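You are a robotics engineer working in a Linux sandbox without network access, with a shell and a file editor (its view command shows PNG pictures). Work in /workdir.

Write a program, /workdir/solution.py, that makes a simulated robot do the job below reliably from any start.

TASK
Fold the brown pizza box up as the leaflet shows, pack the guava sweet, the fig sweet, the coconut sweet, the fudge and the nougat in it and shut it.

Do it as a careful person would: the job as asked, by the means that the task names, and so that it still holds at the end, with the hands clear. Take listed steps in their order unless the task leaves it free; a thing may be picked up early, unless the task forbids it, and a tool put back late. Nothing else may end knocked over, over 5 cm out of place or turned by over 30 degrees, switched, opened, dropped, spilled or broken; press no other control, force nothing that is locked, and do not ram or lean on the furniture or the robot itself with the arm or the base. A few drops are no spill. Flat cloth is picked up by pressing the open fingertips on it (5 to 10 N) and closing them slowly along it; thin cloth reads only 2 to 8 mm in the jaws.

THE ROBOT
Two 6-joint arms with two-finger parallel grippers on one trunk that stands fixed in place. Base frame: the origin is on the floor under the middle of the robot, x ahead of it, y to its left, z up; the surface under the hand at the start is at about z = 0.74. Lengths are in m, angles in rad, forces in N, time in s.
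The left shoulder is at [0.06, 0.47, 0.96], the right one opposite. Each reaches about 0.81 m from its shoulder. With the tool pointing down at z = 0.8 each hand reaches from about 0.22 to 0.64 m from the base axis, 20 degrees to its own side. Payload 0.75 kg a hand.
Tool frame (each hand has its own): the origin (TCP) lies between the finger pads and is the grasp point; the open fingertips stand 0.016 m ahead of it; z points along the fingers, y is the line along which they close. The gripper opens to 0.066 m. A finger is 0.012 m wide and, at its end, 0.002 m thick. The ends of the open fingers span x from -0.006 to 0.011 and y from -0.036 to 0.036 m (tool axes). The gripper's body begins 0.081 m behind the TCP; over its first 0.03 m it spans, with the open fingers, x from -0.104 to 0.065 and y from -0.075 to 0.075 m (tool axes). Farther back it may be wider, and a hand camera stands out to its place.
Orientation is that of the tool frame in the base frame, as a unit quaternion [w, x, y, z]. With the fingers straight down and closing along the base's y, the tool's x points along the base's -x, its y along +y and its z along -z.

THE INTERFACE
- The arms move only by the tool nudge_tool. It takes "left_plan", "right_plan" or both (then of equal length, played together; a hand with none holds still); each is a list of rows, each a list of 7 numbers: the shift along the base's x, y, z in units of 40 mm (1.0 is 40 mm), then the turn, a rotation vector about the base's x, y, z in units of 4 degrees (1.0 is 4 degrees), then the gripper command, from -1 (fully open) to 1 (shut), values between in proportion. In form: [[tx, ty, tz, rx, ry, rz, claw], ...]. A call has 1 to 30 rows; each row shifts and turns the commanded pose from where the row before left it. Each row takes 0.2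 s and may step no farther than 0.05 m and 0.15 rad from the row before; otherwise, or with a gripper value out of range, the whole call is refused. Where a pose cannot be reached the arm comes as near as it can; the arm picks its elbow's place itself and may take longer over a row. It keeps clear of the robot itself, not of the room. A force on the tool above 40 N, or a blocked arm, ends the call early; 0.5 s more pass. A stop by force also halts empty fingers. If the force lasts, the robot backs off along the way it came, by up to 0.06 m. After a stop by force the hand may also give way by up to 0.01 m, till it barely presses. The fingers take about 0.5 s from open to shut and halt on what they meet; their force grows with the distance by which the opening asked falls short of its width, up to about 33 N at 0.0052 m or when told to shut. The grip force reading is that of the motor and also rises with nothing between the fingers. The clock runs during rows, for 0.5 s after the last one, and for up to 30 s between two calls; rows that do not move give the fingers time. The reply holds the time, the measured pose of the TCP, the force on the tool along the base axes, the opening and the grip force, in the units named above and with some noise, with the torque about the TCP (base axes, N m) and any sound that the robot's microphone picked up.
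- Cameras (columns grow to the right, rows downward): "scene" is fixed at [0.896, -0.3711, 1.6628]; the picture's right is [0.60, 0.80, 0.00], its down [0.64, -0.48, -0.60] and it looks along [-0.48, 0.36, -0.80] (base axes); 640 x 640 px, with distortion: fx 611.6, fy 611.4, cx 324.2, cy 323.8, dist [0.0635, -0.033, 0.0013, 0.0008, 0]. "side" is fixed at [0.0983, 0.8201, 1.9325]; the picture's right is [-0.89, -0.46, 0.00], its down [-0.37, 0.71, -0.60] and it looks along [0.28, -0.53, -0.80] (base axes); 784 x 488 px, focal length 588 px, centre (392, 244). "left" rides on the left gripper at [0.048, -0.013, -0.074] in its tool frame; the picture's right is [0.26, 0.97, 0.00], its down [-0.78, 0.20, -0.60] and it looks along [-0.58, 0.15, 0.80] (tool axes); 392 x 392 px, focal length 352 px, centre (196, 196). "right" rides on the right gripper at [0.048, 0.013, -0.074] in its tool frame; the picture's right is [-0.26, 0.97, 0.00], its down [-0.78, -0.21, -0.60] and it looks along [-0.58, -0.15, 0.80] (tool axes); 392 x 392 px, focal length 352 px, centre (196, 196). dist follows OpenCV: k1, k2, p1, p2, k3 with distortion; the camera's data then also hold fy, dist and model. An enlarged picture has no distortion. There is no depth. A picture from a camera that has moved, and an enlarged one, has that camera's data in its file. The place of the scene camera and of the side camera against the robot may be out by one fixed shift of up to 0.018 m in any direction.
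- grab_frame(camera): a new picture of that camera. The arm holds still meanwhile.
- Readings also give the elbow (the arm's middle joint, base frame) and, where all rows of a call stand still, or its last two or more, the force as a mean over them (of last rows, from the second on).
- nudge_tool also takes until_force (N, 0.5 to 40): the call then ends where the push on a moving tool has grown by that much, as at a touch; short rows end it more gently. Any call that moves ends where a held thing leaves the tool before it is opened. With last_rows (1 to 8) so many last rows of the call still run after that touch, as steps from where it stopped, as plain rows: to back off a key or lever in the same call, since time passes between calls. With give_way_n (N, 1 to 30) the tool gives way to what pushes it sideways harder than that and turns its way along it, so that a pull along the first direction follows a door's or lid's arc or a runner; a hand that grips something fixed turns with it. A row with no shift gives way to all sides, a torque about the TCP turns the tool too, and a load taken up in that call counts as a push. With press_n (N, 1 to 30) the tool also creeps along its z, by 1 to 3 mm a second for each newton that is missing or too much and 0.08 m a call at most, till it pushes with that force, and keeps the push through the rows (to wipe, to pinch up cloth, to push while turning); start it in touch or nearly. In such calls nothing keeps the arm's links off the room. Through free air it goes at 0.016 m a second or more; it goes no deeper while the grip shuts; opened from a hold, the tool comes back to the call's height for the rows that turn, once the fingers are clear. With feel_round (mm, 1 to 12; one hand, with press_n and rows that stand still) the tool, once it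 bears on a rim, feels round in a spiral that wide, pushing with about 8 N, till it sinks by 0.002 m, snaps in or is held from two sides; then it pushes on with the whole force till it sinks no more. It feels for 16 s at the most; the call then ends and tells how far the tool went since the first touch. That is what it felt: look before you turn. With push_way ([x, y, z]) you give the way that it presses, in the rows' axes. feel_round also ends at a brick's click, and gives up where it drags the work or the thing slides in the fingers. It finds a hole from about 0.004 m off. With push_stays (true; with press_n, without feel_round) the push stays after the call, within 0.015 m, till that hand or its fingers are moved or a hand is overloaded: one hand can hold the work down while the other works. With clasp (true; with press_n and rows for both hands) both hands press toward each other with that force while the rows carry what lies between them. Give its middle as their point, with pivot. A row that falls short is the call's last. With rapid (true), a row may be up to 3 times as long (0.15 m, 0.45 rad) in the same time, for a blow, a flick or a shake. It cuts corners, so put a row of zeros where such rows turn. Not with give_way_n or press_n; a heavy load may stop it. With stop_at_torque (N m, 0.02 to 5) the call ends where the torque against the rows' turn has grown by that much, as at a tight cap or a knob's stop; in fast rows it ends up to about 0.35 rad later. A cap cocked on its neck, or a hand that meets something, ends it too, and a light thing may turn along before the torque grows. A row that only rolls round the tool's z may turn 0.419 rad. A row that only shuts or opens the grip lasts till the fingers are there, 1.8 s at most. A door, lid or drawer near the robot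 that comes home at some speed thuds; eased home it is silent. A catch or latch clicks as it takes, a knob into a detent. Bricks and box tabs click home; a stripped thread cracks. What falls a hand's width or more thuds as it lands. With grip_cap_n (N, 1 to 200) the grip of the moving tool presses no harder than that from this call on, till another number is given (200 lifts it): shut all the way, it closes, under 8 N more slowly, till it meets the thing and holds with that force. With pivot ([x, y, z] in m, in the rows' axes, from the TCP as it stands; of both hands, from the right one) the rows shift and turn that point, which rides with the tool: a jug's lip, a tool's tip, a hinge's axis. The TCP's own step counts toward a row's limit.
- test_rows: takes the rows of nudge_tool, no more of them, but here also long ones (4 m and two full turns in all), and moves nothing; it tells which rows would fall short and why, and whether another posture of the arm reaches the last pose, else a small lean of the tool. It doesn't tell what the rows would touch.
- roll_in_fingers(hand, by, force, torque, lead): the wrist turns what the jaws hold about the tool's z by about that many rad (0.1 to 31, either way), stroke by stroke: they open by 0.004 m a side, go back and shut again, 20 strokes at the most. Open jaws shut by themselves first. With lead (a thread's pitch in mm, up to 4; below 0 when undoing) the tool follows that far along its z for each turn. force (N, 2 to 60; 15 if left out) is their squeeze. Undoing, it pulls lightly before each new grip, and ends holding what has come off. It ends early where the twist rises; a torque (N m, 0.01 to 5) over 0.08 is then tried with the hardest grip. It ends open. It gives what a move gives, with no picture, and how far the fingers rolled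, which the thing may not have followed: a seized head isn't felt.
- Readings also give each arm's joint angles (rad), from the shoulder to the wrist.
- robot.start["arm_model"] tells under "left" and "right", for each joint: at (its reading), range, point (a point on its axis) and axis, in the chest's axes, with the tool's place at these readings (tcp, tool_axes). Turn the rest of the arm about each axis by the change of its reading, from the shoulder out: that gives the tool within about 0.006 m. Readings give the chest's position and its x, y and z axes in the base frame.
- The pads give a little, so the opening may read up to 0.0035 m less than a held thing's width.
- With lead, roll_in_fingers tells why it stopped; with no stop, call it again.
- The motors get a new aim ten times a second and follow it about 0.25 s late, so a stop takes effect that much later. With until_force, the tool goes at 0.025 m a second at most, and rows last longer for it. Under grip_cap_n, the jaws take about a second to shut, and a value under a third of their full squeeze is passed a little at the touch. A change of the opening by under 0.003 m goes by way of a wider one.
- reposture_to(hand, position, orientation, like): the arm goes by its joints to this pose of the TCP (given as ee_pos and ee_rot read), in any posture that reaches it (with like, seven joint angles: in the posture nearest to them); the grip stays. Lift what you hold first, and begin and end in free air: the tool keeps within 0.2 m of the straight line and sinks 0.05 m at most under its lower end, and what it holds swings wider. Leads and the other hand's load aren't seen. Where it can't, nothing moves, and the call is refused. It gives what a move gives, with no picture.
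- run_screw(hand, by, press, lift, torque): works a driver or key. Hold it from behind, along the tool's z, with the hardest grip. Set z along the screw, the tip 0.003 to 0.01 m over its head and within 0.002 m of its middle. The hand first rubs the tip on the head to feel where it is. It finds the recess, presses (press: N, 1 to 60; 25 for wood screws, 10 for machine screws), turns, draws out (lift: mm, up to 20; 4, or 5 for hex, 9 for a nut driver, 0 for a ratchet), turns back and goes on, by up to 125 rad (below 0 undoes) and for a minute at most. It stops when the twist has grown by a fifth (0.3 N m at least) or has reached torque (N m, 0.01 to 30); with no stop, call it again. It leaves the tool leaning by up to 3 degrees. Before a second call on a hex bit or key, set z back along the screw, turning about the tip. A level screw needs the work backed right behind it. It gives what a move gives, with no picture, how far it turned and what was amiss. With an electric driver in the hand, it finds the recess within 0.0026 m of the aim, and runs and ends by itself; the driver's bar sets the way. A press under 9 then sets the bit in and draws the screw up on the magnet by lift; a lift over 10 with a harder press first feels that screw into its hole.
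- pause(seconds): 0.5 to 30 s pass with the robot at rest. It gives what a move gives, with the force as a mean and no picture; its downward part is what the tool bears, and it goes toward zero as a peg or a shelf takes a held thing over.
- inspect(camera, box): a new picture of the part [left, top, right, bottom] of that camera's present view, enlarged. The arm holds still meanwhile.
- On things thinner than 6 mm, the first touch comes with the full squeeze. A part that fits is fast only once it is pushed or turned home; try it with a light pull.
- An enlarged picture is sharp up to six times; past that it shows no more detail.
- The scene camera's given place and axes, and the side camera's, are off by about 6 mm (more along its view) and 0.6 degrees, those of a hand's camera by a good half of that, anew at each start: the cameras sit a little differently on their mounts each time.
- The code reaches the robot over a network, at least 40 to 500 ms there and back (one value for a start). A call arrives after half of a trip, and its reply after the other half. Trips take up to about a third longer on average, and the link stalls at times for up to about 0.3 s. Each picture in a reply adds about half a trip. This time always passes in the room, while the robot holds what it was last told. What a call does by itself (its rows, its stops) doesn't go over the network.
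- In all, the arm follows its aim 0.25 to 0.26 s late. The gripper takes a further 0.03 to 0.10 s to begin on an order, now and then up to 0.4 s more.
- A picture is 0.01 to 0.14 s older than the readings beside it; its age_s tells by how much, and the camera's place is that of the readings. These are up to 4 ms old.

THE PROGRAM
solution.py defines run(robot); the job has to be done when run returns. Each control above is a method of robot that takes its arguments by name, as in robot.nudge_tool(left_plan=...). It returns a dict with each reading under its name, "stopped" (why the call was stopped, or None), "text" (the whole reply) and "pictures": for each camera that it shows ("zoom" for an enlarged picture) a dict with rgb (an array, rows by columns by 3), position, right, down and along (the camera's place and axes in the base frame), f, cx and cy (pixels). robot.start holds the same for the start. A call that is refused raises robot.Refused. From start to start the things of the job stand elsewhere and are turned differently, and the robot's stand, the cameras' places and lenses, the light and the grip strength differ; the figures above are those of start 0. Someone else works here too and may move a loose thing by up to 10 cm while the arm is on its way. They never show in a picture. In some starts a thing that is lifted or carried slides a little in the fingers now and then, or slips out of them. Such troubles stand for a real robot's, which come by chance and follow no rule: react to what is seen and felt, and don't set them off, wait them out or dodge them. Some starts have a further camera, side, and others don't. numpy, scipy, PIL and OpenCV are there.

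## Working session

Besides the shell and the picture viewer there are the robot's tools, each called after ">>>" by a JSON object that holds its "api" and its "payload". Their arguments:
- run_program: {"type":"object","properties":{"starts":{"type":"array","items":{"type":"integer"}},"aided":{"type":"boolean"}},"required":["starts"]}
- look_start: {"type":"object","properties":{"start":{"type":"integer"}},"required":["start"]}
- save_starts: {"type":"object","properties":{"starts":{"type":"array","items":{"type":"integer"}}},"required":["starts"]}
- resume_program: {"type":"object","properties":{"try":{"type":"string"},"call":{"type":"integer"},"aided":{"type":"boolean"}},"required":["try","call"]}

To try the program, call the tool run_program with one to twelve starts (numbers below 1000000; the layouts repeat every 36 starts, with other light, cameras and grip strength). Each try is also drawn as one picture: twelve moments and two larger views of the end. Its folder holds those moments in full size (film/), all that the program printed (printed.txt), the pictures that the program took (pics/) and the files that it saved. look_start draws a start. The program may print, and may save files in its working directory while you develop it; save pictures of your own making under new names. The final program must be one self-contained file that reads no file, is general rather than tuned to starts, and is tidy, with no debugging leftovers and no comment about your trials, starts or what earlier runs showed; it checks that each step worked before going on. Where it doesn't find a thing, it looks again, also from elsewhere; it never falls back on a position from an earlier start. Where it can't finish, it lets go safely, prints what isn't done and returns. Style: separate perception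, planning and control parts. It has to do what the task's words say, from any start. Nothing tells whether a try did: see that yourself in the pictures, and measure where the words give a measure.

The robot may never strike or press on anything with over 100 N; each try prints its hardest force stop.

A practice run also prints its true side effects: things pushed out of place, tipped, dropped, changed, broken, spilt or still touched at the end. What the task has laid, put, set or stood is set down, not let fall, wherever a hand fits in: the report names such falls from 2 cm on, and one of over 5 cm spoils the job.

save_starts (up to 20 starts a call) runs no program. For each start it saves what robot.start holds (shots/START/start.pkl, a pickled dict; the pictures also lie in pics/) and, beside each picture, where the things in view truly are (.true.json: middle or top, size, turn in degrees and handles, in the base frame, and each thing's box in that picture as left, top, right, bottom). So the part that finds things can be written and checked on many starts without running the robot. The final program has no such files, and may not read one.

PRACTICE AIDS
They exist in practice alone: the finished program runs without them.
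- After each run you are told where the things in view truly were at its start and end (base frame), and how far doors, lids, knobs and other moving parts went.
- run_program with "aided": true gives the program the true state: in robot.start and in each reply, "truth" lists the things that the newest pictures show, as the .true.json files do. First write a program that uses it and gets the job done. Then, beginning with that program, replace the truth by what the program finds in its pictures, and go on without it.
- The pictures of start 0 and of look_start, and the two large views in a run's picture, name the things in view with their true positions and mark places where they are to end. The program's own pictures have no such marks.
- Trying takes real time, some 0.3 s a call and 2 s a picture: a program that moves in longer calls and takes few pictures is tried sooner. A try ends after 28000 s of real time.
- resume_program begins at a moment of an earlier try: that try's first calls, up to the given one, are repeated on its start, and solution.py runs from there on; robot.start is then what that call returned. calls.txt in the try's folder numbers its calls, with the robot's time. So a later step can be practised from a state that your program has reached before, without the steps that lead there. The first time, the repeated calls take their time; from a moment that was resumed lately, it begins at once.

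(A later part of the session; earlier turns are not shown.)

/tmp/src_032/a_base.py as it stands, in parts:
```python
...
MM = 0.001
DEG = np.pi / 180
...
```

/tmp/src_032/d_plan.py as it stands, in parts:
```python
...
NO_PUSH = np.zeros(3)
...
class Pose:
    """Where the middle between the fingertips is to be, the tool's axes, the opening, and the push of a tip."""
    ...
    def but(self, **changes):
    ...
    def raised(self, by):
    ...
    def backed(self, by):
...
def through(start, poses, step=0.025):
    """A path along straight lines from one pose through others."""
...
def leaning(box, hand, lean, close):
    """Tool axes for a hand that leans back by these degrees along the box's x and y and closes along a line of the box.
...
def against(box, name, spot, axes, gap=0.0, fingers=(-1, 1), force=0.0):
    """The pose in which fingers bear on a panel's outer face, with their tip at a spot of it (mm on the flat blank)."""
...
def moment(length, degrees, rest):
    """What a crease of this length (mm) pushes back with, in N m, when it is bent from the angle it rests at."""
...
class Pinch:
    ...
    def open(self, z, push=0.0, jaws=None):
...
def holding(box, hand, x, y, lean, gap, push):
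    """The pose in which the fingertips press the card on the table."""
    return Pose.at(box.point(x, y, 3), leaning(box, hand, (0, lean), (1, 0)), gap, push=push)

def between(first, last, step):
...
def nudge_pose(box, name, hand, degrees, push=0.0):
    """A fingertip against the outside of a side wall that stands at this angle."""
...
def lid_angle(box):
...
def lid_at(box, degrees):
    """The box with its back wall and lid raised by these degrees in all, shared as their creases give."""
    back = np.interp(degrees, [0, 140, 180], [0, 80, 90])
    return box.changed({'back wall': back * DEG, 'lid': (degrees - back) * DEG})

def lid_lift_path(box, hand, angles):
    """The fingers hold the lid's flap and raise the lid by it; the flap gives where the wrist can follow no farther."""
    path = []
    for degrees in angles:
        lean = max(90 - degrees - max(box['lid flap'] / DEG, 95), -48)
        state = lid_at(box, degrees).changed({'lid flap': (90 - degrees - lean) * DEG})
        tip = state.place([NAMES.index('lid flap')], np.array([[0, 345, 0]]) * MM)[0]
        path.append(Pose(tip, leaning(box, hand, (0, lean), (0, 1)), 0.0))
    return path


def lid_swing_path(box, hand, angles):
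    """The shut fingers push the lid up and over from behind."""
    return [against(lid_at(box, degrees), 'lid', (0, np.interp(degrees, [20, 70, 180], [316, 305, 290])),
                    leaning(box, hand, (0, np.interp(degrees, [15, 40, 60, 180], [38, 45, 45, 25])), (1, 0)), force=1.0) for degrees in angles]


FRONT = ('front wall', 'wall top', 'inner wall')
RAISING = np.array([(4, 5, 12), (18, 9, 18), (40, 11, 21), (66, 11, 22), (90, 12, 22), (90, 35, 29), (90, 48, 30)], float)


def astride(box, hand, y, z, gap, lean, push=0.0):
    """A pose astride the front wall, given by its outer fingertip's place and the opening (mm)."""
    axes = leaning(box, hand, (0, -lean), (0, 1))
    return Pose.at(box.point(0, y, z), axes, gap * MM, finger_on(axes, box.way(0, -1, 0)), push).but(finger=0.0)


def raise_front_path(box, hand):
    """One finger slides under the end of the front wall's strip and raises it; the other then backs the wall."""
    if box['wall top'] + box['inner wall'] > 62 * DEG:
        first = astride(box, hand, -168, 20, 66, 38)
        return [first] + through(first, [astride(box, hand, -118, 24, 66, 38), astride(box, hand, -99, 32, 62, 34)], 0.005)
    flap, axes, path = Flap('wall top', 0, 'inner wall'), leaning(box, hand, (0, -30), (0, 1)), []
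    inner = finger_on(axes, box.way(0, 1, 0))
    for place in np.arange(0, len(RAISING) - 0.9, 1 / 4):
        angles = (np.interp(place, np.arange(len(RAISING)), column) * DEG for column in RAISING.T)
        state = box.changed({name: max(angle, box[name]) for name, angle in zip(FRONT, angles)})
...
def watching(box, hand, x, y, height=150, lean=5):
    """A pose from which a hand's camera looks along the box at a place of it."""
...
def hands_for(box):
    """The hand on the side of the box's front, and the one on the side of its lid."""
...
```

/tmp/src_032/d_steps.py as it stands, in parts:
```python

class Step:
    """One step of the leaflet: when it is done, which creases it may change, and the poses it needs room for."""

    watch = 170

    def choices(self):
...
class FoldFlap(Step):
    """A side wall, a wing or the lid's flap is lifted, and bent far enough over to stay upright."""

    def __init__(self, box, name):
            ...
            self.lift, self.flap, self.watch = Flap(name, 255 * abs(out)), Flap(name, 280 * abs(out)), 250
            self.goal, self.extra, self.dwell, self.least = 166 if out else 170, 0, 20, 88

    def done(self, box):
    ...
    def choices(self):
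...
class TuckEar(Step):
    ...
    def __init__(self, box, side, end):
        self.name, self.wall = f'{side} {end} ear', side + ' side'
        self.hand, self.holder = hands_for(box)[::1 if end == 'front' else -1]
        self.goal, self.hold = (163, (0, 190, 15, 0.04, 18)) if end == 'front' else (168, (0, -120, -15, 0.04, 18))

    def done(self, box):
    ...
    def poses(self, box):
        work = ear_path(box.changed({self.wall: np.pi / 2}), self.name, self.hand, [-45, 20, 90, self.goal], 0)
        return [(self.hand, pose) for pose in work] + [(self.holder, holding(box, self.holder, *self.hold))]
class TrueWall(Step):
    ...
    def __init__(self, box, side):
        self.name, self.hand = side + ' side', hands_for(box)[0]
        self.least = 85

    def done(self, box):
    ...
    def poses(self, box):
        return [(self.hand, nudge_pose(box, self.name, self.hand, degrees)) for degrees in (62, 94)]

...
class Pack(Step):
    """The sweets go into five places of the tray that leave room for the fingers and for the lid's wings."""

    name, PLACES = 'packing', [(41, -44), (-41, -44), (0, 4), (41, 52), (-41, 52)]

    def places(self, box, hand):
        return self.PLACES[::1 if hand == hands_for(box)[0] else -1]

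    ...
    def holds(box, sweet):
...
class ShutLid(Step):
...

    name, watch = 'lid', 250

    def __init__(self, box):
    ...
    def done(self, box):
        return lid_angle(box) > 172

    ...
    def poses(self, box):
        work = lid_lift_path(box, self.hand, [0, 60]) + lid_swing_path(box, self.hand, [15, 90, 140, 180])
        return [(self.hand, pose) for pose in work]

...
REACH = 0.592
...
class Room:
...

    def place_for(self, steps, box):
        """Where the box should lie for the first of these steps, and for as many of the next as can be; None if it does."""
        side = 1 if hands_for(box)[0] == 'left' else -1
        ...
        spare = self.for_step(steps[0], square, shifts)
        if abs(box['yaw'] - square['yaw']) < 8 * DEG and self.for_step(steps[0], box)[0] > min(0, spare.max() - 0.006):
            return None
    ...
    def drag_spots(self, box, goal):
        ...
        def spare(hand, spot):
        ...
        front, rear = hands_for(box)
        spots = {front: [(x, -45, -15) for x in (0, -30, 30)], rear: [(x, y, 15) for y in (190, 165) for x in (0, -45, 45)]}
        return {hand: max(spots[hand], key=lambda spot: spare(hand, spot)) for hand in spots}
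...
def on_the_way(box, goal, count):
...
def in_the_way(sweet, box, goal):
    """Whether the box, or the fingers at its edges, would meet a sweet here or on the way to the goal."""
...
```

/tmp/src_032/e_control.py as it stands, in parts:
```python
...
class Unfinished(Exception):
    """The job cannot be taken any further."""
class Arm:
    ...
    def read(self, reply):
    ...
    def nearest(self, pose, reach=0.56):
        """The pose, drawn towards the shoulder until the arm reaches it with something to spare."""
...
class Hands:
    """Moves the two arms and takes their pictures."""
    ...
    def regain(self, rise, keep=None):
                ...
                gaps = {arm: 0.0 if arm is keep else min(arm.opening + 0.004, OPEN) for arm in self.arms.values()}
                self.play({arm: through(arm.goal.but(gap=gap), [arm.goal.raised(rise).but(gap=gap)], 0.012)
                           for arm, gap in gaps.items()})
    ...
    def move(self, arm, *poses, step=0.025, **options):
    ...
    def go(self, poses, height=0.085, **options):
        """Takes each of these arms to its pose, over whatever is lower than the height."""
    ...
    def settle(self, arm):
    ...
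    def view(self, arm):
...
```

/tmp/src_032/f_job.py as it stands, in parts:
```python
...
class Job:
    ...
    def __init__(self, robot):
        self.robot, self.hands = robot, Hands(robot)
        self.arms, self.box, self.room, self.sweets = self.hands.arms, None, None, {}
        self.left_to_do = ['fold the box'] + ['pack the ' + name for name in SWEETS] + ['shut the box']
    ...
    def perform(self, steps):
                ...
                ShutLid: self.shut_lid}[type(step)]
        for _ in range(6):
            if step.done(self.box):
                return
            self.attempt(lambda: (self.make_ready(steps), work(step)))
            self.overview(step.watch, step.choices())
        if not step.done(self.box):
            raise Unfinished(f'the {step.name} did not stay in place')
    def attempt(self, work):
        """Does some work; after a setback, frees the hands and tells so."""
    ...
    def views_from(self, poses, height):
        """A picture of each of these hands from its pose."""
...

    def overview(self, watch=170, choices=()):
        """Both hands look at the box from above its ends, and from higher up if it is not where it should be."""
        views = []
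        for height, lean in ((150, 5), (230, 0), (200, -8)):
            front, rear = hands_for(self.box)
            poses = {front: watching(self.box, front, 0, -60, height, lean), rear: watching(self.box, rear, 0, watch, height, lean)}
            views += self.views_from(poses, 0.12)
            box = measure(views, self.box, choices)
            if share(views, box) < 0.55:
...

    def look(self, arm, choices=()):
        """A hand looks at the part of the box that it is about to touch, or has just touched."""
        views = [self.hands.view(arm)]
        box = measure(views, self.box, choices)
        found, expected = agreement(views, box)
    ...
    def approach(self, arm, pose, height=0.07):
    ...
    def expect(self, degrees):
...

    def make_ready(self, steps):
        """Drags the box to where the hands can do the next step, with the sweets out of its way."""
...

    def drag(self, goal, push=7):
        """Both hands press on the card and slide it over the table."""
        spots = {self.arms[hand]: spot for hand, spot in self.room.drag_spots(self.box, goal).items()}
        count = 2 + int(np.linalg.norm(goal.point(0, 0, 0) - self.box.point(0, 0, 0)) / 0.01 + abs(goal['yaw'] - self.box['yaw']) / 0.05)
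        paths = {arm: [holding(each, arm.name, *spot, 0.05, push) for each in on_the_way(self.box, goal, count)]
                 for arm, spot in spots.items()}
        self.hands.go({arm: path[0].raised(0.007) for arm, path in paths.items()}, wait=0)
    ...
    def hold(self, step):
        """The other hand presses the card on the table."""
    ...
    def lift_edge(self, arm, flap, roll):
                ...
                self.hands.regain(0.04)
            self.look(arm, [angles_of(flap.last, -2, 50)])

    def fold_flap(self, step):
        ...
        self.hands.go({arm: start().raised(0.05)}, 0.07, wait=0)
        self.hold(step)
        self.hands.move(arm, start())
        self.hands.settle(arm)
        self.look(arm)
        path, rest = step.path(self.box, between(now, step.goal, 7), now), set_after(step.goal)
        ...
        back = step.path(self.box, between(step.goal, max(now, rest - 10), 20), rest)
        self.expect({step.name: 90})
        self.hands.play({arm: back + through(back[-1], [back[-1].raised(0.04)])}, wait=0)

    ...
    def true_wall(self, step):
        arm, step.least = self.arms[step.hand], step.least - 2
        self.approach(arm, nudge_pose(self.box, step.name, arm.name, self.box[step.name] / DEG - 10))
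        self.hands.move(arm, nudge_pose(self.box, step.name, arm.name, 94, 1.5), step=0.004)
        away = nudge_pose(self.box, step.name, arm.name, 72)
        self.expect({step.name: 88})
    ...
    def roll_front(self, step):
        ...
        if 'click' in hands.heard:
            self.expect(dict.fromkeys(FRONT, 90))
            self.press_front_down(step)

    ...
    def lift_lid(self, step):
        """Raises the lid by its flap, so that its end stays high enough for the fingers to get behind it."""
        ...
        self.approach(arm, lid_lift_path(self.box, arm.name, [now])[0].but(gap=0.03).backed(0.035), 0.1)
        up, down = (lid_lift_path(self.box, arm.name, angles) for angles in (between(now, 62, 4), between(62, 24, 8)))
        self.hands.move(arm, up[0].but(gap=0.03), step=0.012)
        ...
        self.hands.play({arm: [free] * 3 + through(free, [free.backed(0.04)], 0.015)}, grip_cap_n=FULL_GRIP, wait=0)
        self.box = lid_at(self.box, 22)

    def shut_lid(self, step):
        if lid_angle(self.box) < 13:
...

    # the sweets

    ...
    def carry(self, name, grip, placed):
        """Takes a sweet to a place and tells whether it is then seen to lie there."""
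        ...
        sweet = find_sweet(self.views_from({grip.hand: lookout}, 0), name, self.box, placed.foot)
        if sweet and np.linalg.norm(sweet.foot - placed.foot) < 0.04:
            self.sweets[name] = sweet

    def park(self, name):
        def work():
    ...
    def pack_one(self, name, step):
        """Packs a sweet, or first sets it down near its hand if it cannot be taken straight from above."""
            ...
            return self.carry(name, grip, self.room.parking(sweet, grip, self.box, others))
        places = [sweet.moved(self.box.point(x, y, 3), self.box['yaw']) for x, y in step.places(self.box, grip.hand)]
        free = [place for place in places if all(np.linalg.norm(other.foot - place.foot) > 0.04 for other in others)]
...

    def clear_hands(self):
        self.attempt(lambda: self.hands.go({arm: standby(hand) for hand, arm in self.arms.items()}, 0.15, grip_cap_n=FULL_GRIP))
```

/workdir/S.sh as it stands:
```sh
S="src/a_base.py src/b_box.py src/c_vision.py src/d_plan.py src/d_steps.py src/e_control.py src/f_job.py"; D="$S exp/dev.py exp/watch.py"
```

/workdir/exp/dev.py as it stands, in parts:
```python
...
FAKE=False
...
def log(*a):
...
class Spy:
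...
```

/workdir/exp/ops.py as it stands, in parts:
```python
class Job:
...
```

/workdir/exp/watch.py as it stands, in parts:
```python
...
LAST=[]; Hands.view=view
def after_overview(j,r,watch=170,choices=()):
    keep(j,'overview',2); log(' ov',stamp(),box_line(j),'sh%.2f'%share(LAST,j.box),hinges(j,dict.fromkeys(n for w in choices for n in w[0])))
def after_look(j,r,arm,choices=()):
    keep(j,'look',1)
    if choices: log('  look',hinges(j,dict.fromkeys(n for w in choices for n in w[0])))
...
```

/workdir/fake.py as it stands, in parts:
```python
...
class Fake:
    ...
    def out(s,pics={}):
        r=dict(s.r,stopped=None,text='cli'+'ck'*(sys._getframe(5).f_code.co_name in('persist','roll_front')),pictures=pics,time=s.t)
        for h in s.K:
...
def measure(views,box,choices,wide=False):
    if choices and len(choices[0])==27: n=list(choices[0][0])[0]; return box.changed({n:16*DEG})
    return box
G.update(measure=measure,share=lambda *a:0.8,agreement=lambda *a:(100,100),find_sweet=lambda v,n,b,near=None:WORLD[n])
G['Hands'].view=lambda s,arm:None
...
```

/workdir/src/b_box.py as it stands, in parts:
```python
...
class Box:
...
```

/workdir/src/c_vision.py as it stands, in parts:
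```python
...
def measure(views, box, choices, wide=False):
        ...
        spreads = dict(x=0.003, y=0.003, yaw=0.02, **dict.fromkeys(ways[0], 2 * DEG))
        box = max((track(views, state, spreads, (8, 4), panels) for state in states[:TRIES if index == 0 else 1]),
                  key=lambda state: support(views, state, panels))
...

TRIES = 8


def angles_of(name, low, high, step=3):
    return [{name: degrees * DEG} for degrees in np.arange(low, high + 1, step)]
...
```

View /workdir/v/a.png

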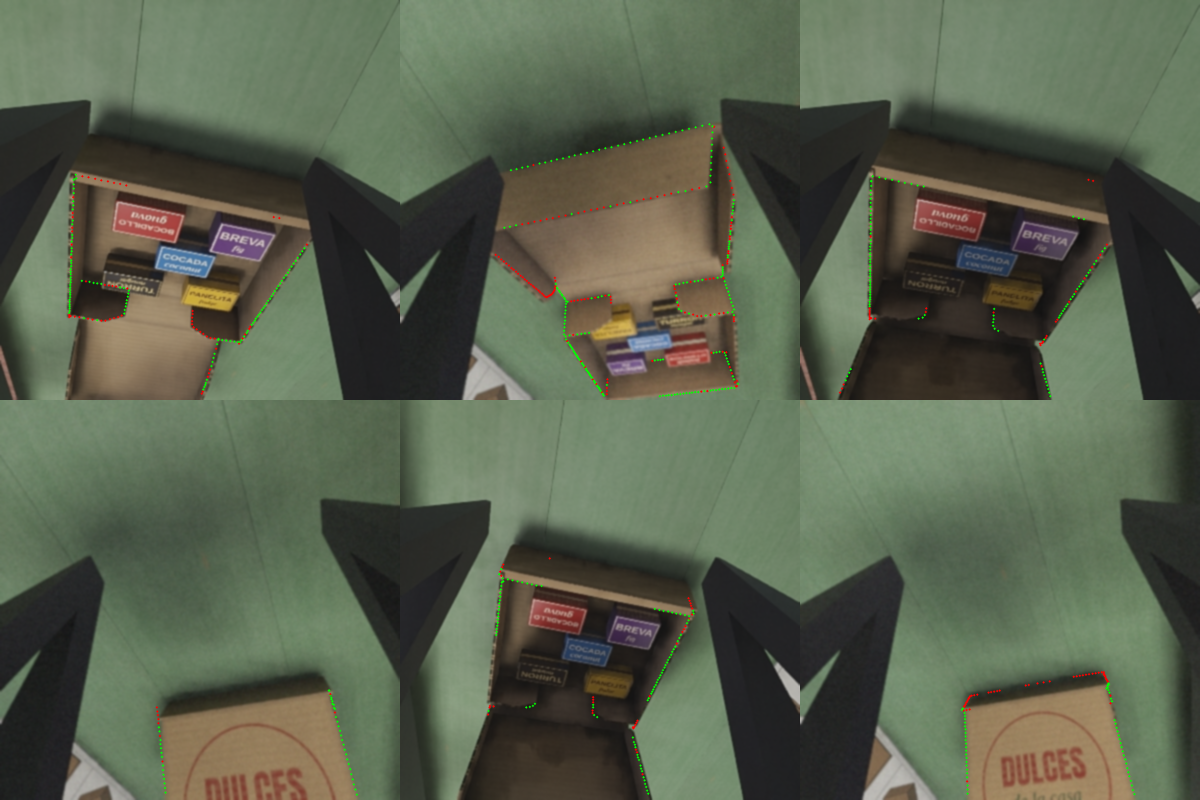

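```bash
cd /workdir; python3 - <<'E'
def sub(s,a,b):
    assert s.count(a)==1,(s.count(a),a); return s.replace(a,b)
s=open('src/c_vision.py').read()
s=sub(s,"states[:TRIES if index == 0 else 1]","states[:1 if index else 8]"); s=sub(s,"TRIES = 8\n\n\n","")
open('src/c_vision.py','w').write(s)

s=open('src/d_plan.py').read()
old=s[s.index("def lid_lift_path"):s.index("FRONT = (")]
new='''def lid_lift_path(box, hand, angles):
    """The fingers hold the lid's flap and raise the lid by it; the flap gives where the wrist can follow no farther."""
    path = []
    for degrees in angles:
        lean = np.clip(90 - degrees - box['lid flap'] / DEG, -48, 32)
        state = lid_at(box, degrees).changed({'lid flap': (90 - degrees - lean) * DEG})
        tip = state.place([NAMES.index('lid flap')], np.array([[0, 348, 0]]) * MM)[0]
        path.append(Pose(tip, leaning(box, hand, (0, lean), (0, 1)), 0.0))
    return path


def lid_swing_path(box, hand, angles):
    """The shut fingers push the lid up and over from behind."""
    return [against(lid_at(box, degrees), 'lid', (0, np.interp(degrees, [20, 70, 110], [316, 300, 290])),
                    leaning(box, hand, (0, np.interp(degrees, [15, 40], [38, 45])), (1, 0)), force=1.0) for degrees in angles]


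def backing(box, hand, wall, force):
    """Fingertips against the outside of the front or the back wall, which keep the box from sliding."""
    if wall == 'front wall':
        return against(box, wall, (0, -126), leaning(box, hand, (0, -40), (0, 1)), force=force)
    return against(box.changed({wall: np.pi / 2}), wall, (0, 134), leaning(box, hand, (0, 22), (1, 0)), 0.05, force=force)


def tuck_pose(box, hand, lid, flap):
    """The shut fingers hold the flap at an angle, and by it the lid."""
    state = lid_at(box, lid).changed({'lid flap': flap * DEG})
    return against(state, 'lid flap', (0, 354), leaning(box, hand, (0, -45), (0, 1)),
                   force=moment(162, flap, box['lid flap'] / DEG) / 0.0265)


def lid_press_pose(box, hand):
    return against(lid_at(box, 180), 'lid', (0, 308), leaning(box, hand, (0, -15), (0, 1)), force=8.0)


'''
s=s.replace(old,new)
s=sub(s,"np.interp(degrees, [0, 140, 180], [0, 80, 90])","np.interp(degrees, [0, 20, 130, 150, 180], [0, 18, 76, 88, 90])")
open('src/d_plan.py','w').write(s)

s=open('src/d_steps.py').read()
s=sub(s,"    watch = 170\n","    watch, height = 170, 150\n")
s=sub(s,'''    """A side wall, a wing or the lid's flap is lifted, and bent far enough over to stay upright."""''',
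'''    """A side wall, a wing or the lid's flap is lifted and bent over.

    Walls and wings are bent so far that they stay upright. The flap keeps some spring, since that holds the lid shut."""''')
s=sub(s,"self.goal, self.extra, self.dwell, self.least = 166 if out else 170, 0, 20, 88","self.goal, self.extra, self.dwell, self.least = (168, 2, 20, 93) if out else (FLAP_GOAL, 0, 4, 48)")
s=sub(s,"class Step:","FLAP_GOAL = 110\n\n\nclass Step:")
s=sub(s,"[-45, 20, 90, self.goal]","[-58, 20, 90, self.goal]")
s=sub(s,'''        self.name, self.hand = side + ' side', hands_for(box)[0]
        self.least = 85
''','''        self.hand, self.holder = hands_for(box)
        self.name, self.hold, self.least = side + ' side', (-35 * SIDES[side], 28, 35, 0.0, 20), 84
''')
s=sub(s,'''        return [(self.hand, nudge_pose(box, self.name, self.hand, degrees)) for degrees in (62, 94)]''',
'''        work = [nudge_pose(box, self.name, self.hand, degrees) for degrees in (62, 94)]
        return [(self.hand, pose) for pose in work] + [(self.holder, holding(box, self.holder, *self.hold))]''')
s=sub(s,"    name, watch = 'lid', 250\n","    name, watch, height, AJAR = 'lid', 150, 240, 160\n")
s=sub(s,"return lid_angle(box) > 172","return lid_angle(box) > 176")
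s=sub(s,'''        work = lid_lift_path(box, self.hand, [0, 60]) + lid_swing_path(box, self.hand, [15, 90, 140, 180])
        return [(self.hand, pose) for pose in work]''','''        work = lid_lift_path(box, self.hand, [0, 70]) + lid_swing_path(box, self.hand, [15, 90, self.AJAR])
        return [(self.hand, pose) for pose in work] + [(self.holder, lid_press_pose(box, self.holder))]''')
s=sub(s,'''    def place_for(self, steps, box):
        """Where the box should lie for the first of these steps, and for as many of the next as can be; None if it does."""''',
'''    def place_for(self, steps, box, margin):
        """Where the box should lie for the first of these steps, and for as many of the next as can be.

        It is None if the box has this margin to spare as it lies, or nearly as much as it can have."""''')
s=sub(s,"> min(0, spare.max() - 0.006)","> min(margin, spare.max() - 0.006)")
s=sub(s,'''        spots = {front: [(x, -45, -15) for x in (0, -30, 30)], rear''','''        rolled_up = box['front wall'] > 80 * DEG
        spots = {front: [(x, -93 if rolled_up else -45, -15) for x in (0, -30, 30)], rear''')
s=sub(s,'''    def places(self, box, hand):''','''    watch = 250

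    def places(self, box, hand):''')
s=sub(s,"    name, PLACES = 'packing', [(41, -44), (-41, -44), (0, 4), (41, 52), (-41, 52)]\n\n    watch = 250\n","    name, watch, PLACES = 'packing', 250, [(41, -44), (-41, -44), (0, 4), (41, 52), (-41, 52)]\n")
open('src/d_steps.py','w').write(s)

s=open('src/d_plan.py').read()
s=sub(s,'''    """The pose in which the fingertips press the card on the table."""
    return Pose.at(box.point(x, y, 3),''','''    """The pose in which the fingertips press the card on the table, or the top of the finished front wall."""
    z = 51 if box['front wall'] > 80 * DEG and y < -85 else 3
    return Pose.at(box.point(x, y, z),''')
open('src/d_plan.py','w').write(s)

s=open('src/e_control.py').read()
s=sub(s,"[arm.goal.raised(rise).but(gap=gap)], 0.012)","[arm.nearest(arm.goal.raised(rise), REACH).but(gap=gap)], 0.012)")
open('src/e_control.py','w').write(s)

s=open('src/f_job.py').read()
s=sub(s,"self.arms, self.box, self.room, self.sweets = self.hands.arms, None, None, {}","self.arms, self.box, self.room, self.sweets, self.packed = self.hands.arms, None, None, {}, {}")
s=sub(s,'''        for _ in range(6):
            if step.done(self.box):
                return
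            self.attempt(lambda: (self.make_ready(steps), work(step)))
            self.overview(step.watch, step.choices())
''','''        margin = 0.0
        for _ in range(7):
            if step.done(self.box):
                return
            if not self.attempt(lambda: (self.make_ready(steps, margin), work(step))):
                margin += 0.004
            self.overview(step, step.choices())
''')
s=sub(s,'''    def overview(self, watch=170, choices=()):''','''    def overview(self, step, choices=()):''')
s=sub(s,'''        for height, lean in ((150, 5), (230, 0), (200, -8)):
            front, rear = hands_for(self.box)
            poses = {front: watching(self.box, front, 0, -60, height, lean), rear: watching(self.box, rear, 0, watch, height, lean)}
            views += self.views_from(poses, 0.12)
''','''        for higher, lean in ((0, 5), (60, 0), (30, -8)):
            poses = {hand: watching(self.box, hand, 0, y, step.height + higher, lean)
                     for hand, y in zip(hands_for(self.box), (-60, step.watch))}
            views += self.views_from(poses, 0.8 * step.height * MM)
''')
s=sub(s,'''    def look(self, arm, choices=()):
        """A hand looks at the part of the box that it is about to touch, or has just touched."""
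        views = [self.hands.view(arm)]
''','''    def look(self, arm, choices=(), higher=0.0):
        """A hand looks at the part of the box that it is about to touch or has just touched, and perhaps again from higher up."""
        views = [self.hands.view(arm)]
        if higher:
            views += self.views_from({arm.name: arm.goal.raised(higher)}, 0)
''')
s=sub(s,"self.look(arm, [angles_of(flap.last, -2, 50)])","self.look(arm, [angles_of(flap.last, -2, 43)], 0.07)")
old=s[s.index("    def make_ready"):s.index("    def drag(")]
s=s.replace(old,'''    def make_ready(self, steps, margin):
        """Drags the box to where the hands can do the next step, with the sweets out of its way."""
        for _ in range(4 if lid_angle(self.box) < 10 else 0):
            goal = self.room.place_for(steps, self.box, margin)
            blocking = [name for name, sweet in self.sweets.items() if in_the_way(sweet, self.box, goal or self.box)]
            if blocking and not self.packed:
                for name in blocking:
                    self.park(name)
                self.overview(steps[0])
            if goal is None:
                return
            self.drag(goal)
            self.overview(steps[0])

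''')
s=sub(s,'''        count = 2 + int(np.linalg.norm(goal.point(0, 0, 0) - self.box.point(0, 0, 0)) / 0.01 + abs(goal['yaw'] - self.box['yaw']) / 0.05)
        paths = {arm: [holding(each, arm.name, *spot, 0.05, push) for each in on_the_way(self.box, goal, count)]
''','''        way = goal.point(0, 0, 0) - self.box.point(0, 0, 0)
        count = 2 + int(np.linalg.norm(way) / 0.01 + abs(goal['yaw'] - self.box['yaw']) / 0.05)
        x, y, _ = goal.point(0, 0, 0) + way * min(0.2, 0.007 / (np.linalg.norm(way) + 1e-6))
        paths = {arm: [holding(each, arm.name, *spot, 0.05, push) for each in on_the_way(self.box, goal.changed(dict(x=x, y=y)), count)]
''')
s=sub(s,"        self.expect({step.name: 90})\n","        self.expect({step.name: rest + 5})\n        step.least -= 1\n")
s=sub(s,'''        self.approach(arm, nudge_pose(self.box, step.name, arm.name, self.box[step.name] / DEG - 10))
        self.hands.move(arm, nudge_pose(self.box, step.name, arm.name, 94, 1.5), step=0.004)
''','''        self.hold(step)
        self.approach(arm, nudge_pose(self.box, step.name, arm.name, self.box[step.name] / DEG - 10))
        self.hands.move(arm, nudge_pose(self.box, step.name, arm.name, 96, 3), step=0.004, wait=15)
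''')
s=sub(s,"            self.expect(dict.fromkeys(FRONT, 90))\n","            self.expect(dict.fromkeys(FRONT + ('left side', 'right side', 'left front ear', 'right front ear'), 90))\n")
s=sub(s,"between(now, 62, 4), between(62, 24, 8)","between(now, 70, 4), between(70, 26, 8)")
s=sub(s,"        self.box = lid_at(self.box, 22)\n","        self.box = lid_at(self.box, 18)\n")
old=s[s.index("    def shut_lid"):s.index("    # the sweets")]
s=s.replace(old,'''    def swing_lid(self, step):
        """One hand pushes the lid over until it is ajar, while the other backs the front wall."""
        rear, front = self.arms[step.hand], self.arms[step.holder]
        stop = backing(self.box, front.name, 'front wall', 0)
        self.hands.go({front: stop.backed(0.02)}, 0.1)
        self.hands.settle(front)
        self.hands.move(front, stop, step=0.01)
        path = lid_swing_path(self.box, rear.name, between(lid_angle(self.box) - 4, step.AJAR, 5))
        outside = path[0].but(tip=path[0].tip + self.box.way(0, 1, 0) * 0.03, push=NO_PUSH)
        self.hands.go({rear: outside}, outside.tip[2] - TABLE + 0.08)
        self.hands.settle(rear)
        self.hands.play({rear: through(outside, path[:1], 0.01) + path})
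        self.box = lid_at(self.box, step.AJAR)

    def tuck_flap(self, step):
        """The front hand takes over the lid by its flap; the rear one then backs the box while the flap is pushed in."""
        rear, front, hands = self.arms[step.hand], self.arms[step.holder], self.hands
        rest = self.box['lid flap'] / DEG
        hands.move(front, front.goal.backed(0.03), tuck_pose(self.box, front.name, step.AJAR, rest).backed(0.025))
        hands.settle(front)
        self.box = track([hands.view(front)], self.box, {'x': 0.003, 'y': 0.003, 'yaw': 0.02, 'lid': DEG, 'lid flap': 2 * DEG}, (15, 8, 4))
        lid, rest = lid_angle(self.box), self.box['lid flap'] / DEG
        hands.move(front, *(tuck_pose(self.box, front.name, lid, flap) for flap in (rest - 8, rest + 8)), step=0.004)
        stop = backing(self.box, rear.name, 'back wall', 0)
        hands.go({rear: stop.but(tip=stop.tip + self.box.way(0, 1, 0) * 0.015)}, 0.125)
        hands.settle(rear)
        states = np.concatenate([np.linspace((lid, rest + 8), (162, 108), 12), np.linspace((162, 108), (167, 108), 6)[1:],
                                 np.linspace((167, 108), (171.5, 102), 6)[1:]])
        tuck = [tuck_pose(self.box, front.name, *state) for state in states]
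        hands.move(rear, stop, step=0.005)
        hands.play({front: tuck, rear: [backing(self.box, rear.name, 'back wall', np.linalg.norm(pose.push)) for pose in tuck]})
        self.box = lid_at(self.box, 171)
        hands.play({front: through(tuck[-1], [tuck[-1].backed(0.008), tuck[-1].backed(0.05)], 0.008),
                    rear: through(rear.goal, [stop, stop.backed(0.02)], 0.005)}, wait=0)

    def press_lid(self, step):
        front, rear = self.arms[step.holder], self.arms[step.hand]
        self.hands.go({rear: backing(self.box, rear.name, 'back wall', 0).backed(0.02).raised(0.06).but(
            tip=self.box.point(0, 230, 110))}, 0, wait=0)
        pose = lid_press_pose(self.box, front.name)
        self.hands.go({front: pose.raised(0.04)}, 0.1)
        self.hands.move(front, pose.raised(0.002), pose, step=0.006, wait=10)
        self.box = lid_at(self.box, 180).changed({'lid flap': np.pi / 2})
        self.hands.move(front, pose.raised(0.002), pose.raised(0.04), step=0.01, wait=0)

    def shut_lid(self, step):
        if lid_angle(self.box) < 11:
            return self.lift_lid(step)
        if lid_angle(self.box) < step.AJAR:
            self.swing_lid(step)
            self.tuck_flap(step)
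        self.press_lid(step)

''')
s=sub(s,'''        if sweet and np.linalg.norm(sweet.foot - placed.foot) < 0.04:
            self.sweets[name] = sweet
''','''        self.sweets[name] = sweet if sweet and (np.linalg.norm(sweet.foot - placed.foot) < 0.04 or sweet.foot[2] == TABLE) else placed
''')
old=s[s.index("        places = [sweet.moved(self.box.point(x, y, 3)"):s.index("    def clear_hands")]
s=s.replace(old,'''        place = next(each for each in step.places(self.box, grip.hand) if each not in self.packed.values())
        self.carry(name, grip, sweet.moved(self.box.point(*place, 3), self.box['yaw']))
        self.attempt(lambda: self.look(self.arms[grip.hand]))
        if Pack.holds(self.box, self.sweets[name]):
            self.packed[name] = place
            self.left_to_do.remove('pack the ' + name)

    def pack(self, steps):
        self.attempt(lambda: self.make_ready(steps, 0.0))
        for name in SWEETS:
            for _ in range(7):
                if name not in self.packed:
                    self.attempt(lambda: self.pack_one(name, steps[0]))
        self.overview(steps[0], [angles_of('lid flap', 40, 110)])

''')
s=sub(s,"        self.attempt(lambda: self.look(self.arms[grip.hand]))\n","")
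open('src/f_job.py','w').write(s)

s=open('exp/watch.py').read()
s=sub(s,"def after_overview(j,r,watch=170,choices=()):\n","def after_overview(j,r,step,choices=()):\n    if SPY.r['time']>LIMIT: raise Unfinished('too long')\n    if isinstance(step,ShutLid): lid_line(j,'seen')\n")
s=sub(s,"def after_look(j,r,arm,choices=()):\n    keep(j,'look',1)","def after_look(j,r,arm,choices=(),higher=0):\n    keep(j,'look',2 if higher else 1)")
s+='''LIMIT=1700
def lid_line(j,tag):
    if FAKE: return
    SPY.zoom(j.box.point(0,20,50),0.2); T=SPY.truth
    log('  LID',tag,stamp(),angs('back wall','lid','lid flap','left lid wing','right lid wing'),'lid@',j.box.local(np.array(T['lid']['centre'])+np.r_[OFFSET,0]).round()[1:],box_line(j),'fl%.0f'%(j.box['lid flap']/DEG))
for n in('swing_lid','tuck_flap','press_lid'): wrap(Job,n,lambda j,r,s,n=n: lid_line(j,n[:5]))
_play=Hands.play
def play(s,paths,*a,**k):
    _play(s,paths,*a,**k)
    import sys; f=sys._getframe(1); names=(f.f_code.co_name,f.f_back.f_code.co_name)
    if not FAKE and 'tuck_flap' in names and names[0] not in('settle',): log('   tuck',SPY.n,angs('back wall','lid','lid flap'),'y%.0f'%(JOB.box.local(np.array(SPY.truth['box']['centre'])+np.r_[OFFSET,0])[1]),*[JOB.box.local(x.pose().tip).round()[1:] for x in paths])
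Hands.play=play
'''
open('exp/watch.py','w').write(s)
s=open('fake.py').read()
s=sub(s,"len(choices[0])==27","len(choices[0])==16"); s=sub(s,"G.update(measure=measure,","G.update(measure=measure,track=lambda v,b,*a:b,")
open('fake.py','w').write(s)
E
. ./S.sh; ./mk.sh $D exp/e21.py; (python3 fake.py 30 2>&1 | tail -14) & (python3 fake.py 22 > /tmp/f22.txt 2>&1); wait; tail -12 /tmp/f22.txt
```

```text
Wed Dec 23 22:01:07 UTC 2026
NEAR 123 overview>views_from {hands rails-blob: 19}
NEAR 128 roll_front {hands rails-blob: 18}
NEAR 139 overview>views_from {hands rails-blob: 19}
NEAR 144 roll_front {hands rails-blob: 18}
NEAR 155 overview>views_from {hands rails-blob: 19}
NEAR 160 roll_front {hands rails-blob: 18}
NEAR 171 overview>views_from {hands rails-blob: 19}
NEAR 176 roll_front {hands rails-blob: 18}
NEAR 187 overview>views_from {hands rails-blob: 19}
NEAR 192 roll_front {hands rails-blob: 18}
NEAR 203 overview>views_from {hands rails-blob: 19}
STOPPED Unfinished(the front wall did not stay in place)
END #204 t620 [fold the box, pack the guava sweet, pack the fig sweet, pack the coconut sweet, pack the fudge, pack the nougat, shut the box]
time 619.9999999999998 calls 204
NEAR 134 overview>views_from {hands blob-rails: 19}
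NEAR 139 roll_front {hands blob-rails: 18}
NEAR 150 overview>views_from {hands blob-rails: 19}
NEAR 155 roll_front {hands blob-rails: 18}
NEAR 166 overview>views_from {hands blob-rails: 19}
NEAR 171 roll_front {hands blob-rails: 18}
NEAR 182 overview>views_from {hands blob-rails: 19}
NEAR 187 roll_front {hands blob-rails: 18}
NEAR 198 overview>views_from {hands blob-rails: 19}
STOPPED Unfinished(the front wall did not stay in place)
END #199 t606 [fold the box, pack the guava sweet, pack the fig sweet, pack the coconut sweet, pack the fudge, pack the nougat, shut the box]
time 606.0999999999998 calls 199
```

```bash
cd /workdir; sed -i "s/(sys._getframe(5).f_code.co_name in('persist','roll_front'))/any(x.name=='persist' for x in __import__('traceback').extract_stack())/" fake.py; (python3 fake.py 30 2>&1 | grep -v "rails-blob: 1[0-9]}\|reach: [12][0-9]}" | tail -24) & (python3 fake.py 22 2>&1 | grep -v "blob-rails: 1[0-9]}\|reach: [12][0-9]}" > /tmp/f22.txt ); wait; tail -22 /tmp/f22.txt
```

```text
drag to at 386,20,-180
drag to at 366,20,-180
drag to at 374,50,-180
NEAR 119 fold_flap {hands blob-blob: 13}
NEAR 135 fold_flap {hands blob-blob: 13}
NEAR 151 fold_flap {hands blob-rails: 10}
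drag to at 358,30,-180
END #230 t675 []
time 674.5999999999998 calls 230
drag to at 362,-30,-0
drag to at 386,-30,-0
drag to at 366,-30,-0
NEAR 110 fold_flap {hands blob-blob: 13}
SING/JUMP right [101.  87.  86.  26. 103. -65.]
NEAR 113 overview>views_from {right reach: 7}
NEAR 114 pinch>approach {left rails-platform: 8}
NEAR 115 pinch>pinch {left rails-platform: 6}
NEAR 117 pinch>pinch {left rails-platform: 7}
NEAR 125 fold_flap {left rails-platform: 9}
NEAR 126 fold_flap {left rails-platform: 8, hands blob-blob: 13}
SING/JUMP right [101.  87.  86.  26. 103. -65.]
NEAR 129 overview>views_from {right reach: 7}
NEAR 142 fold_flap {hands rails-blob: 10}
SING/JUMP right [101.  87.  86.  26. 103. -65.]
NEAR 144 overview>views_from {right reach: 7}
END #217 t639 []
time 638.5000000000001 calls 217
```

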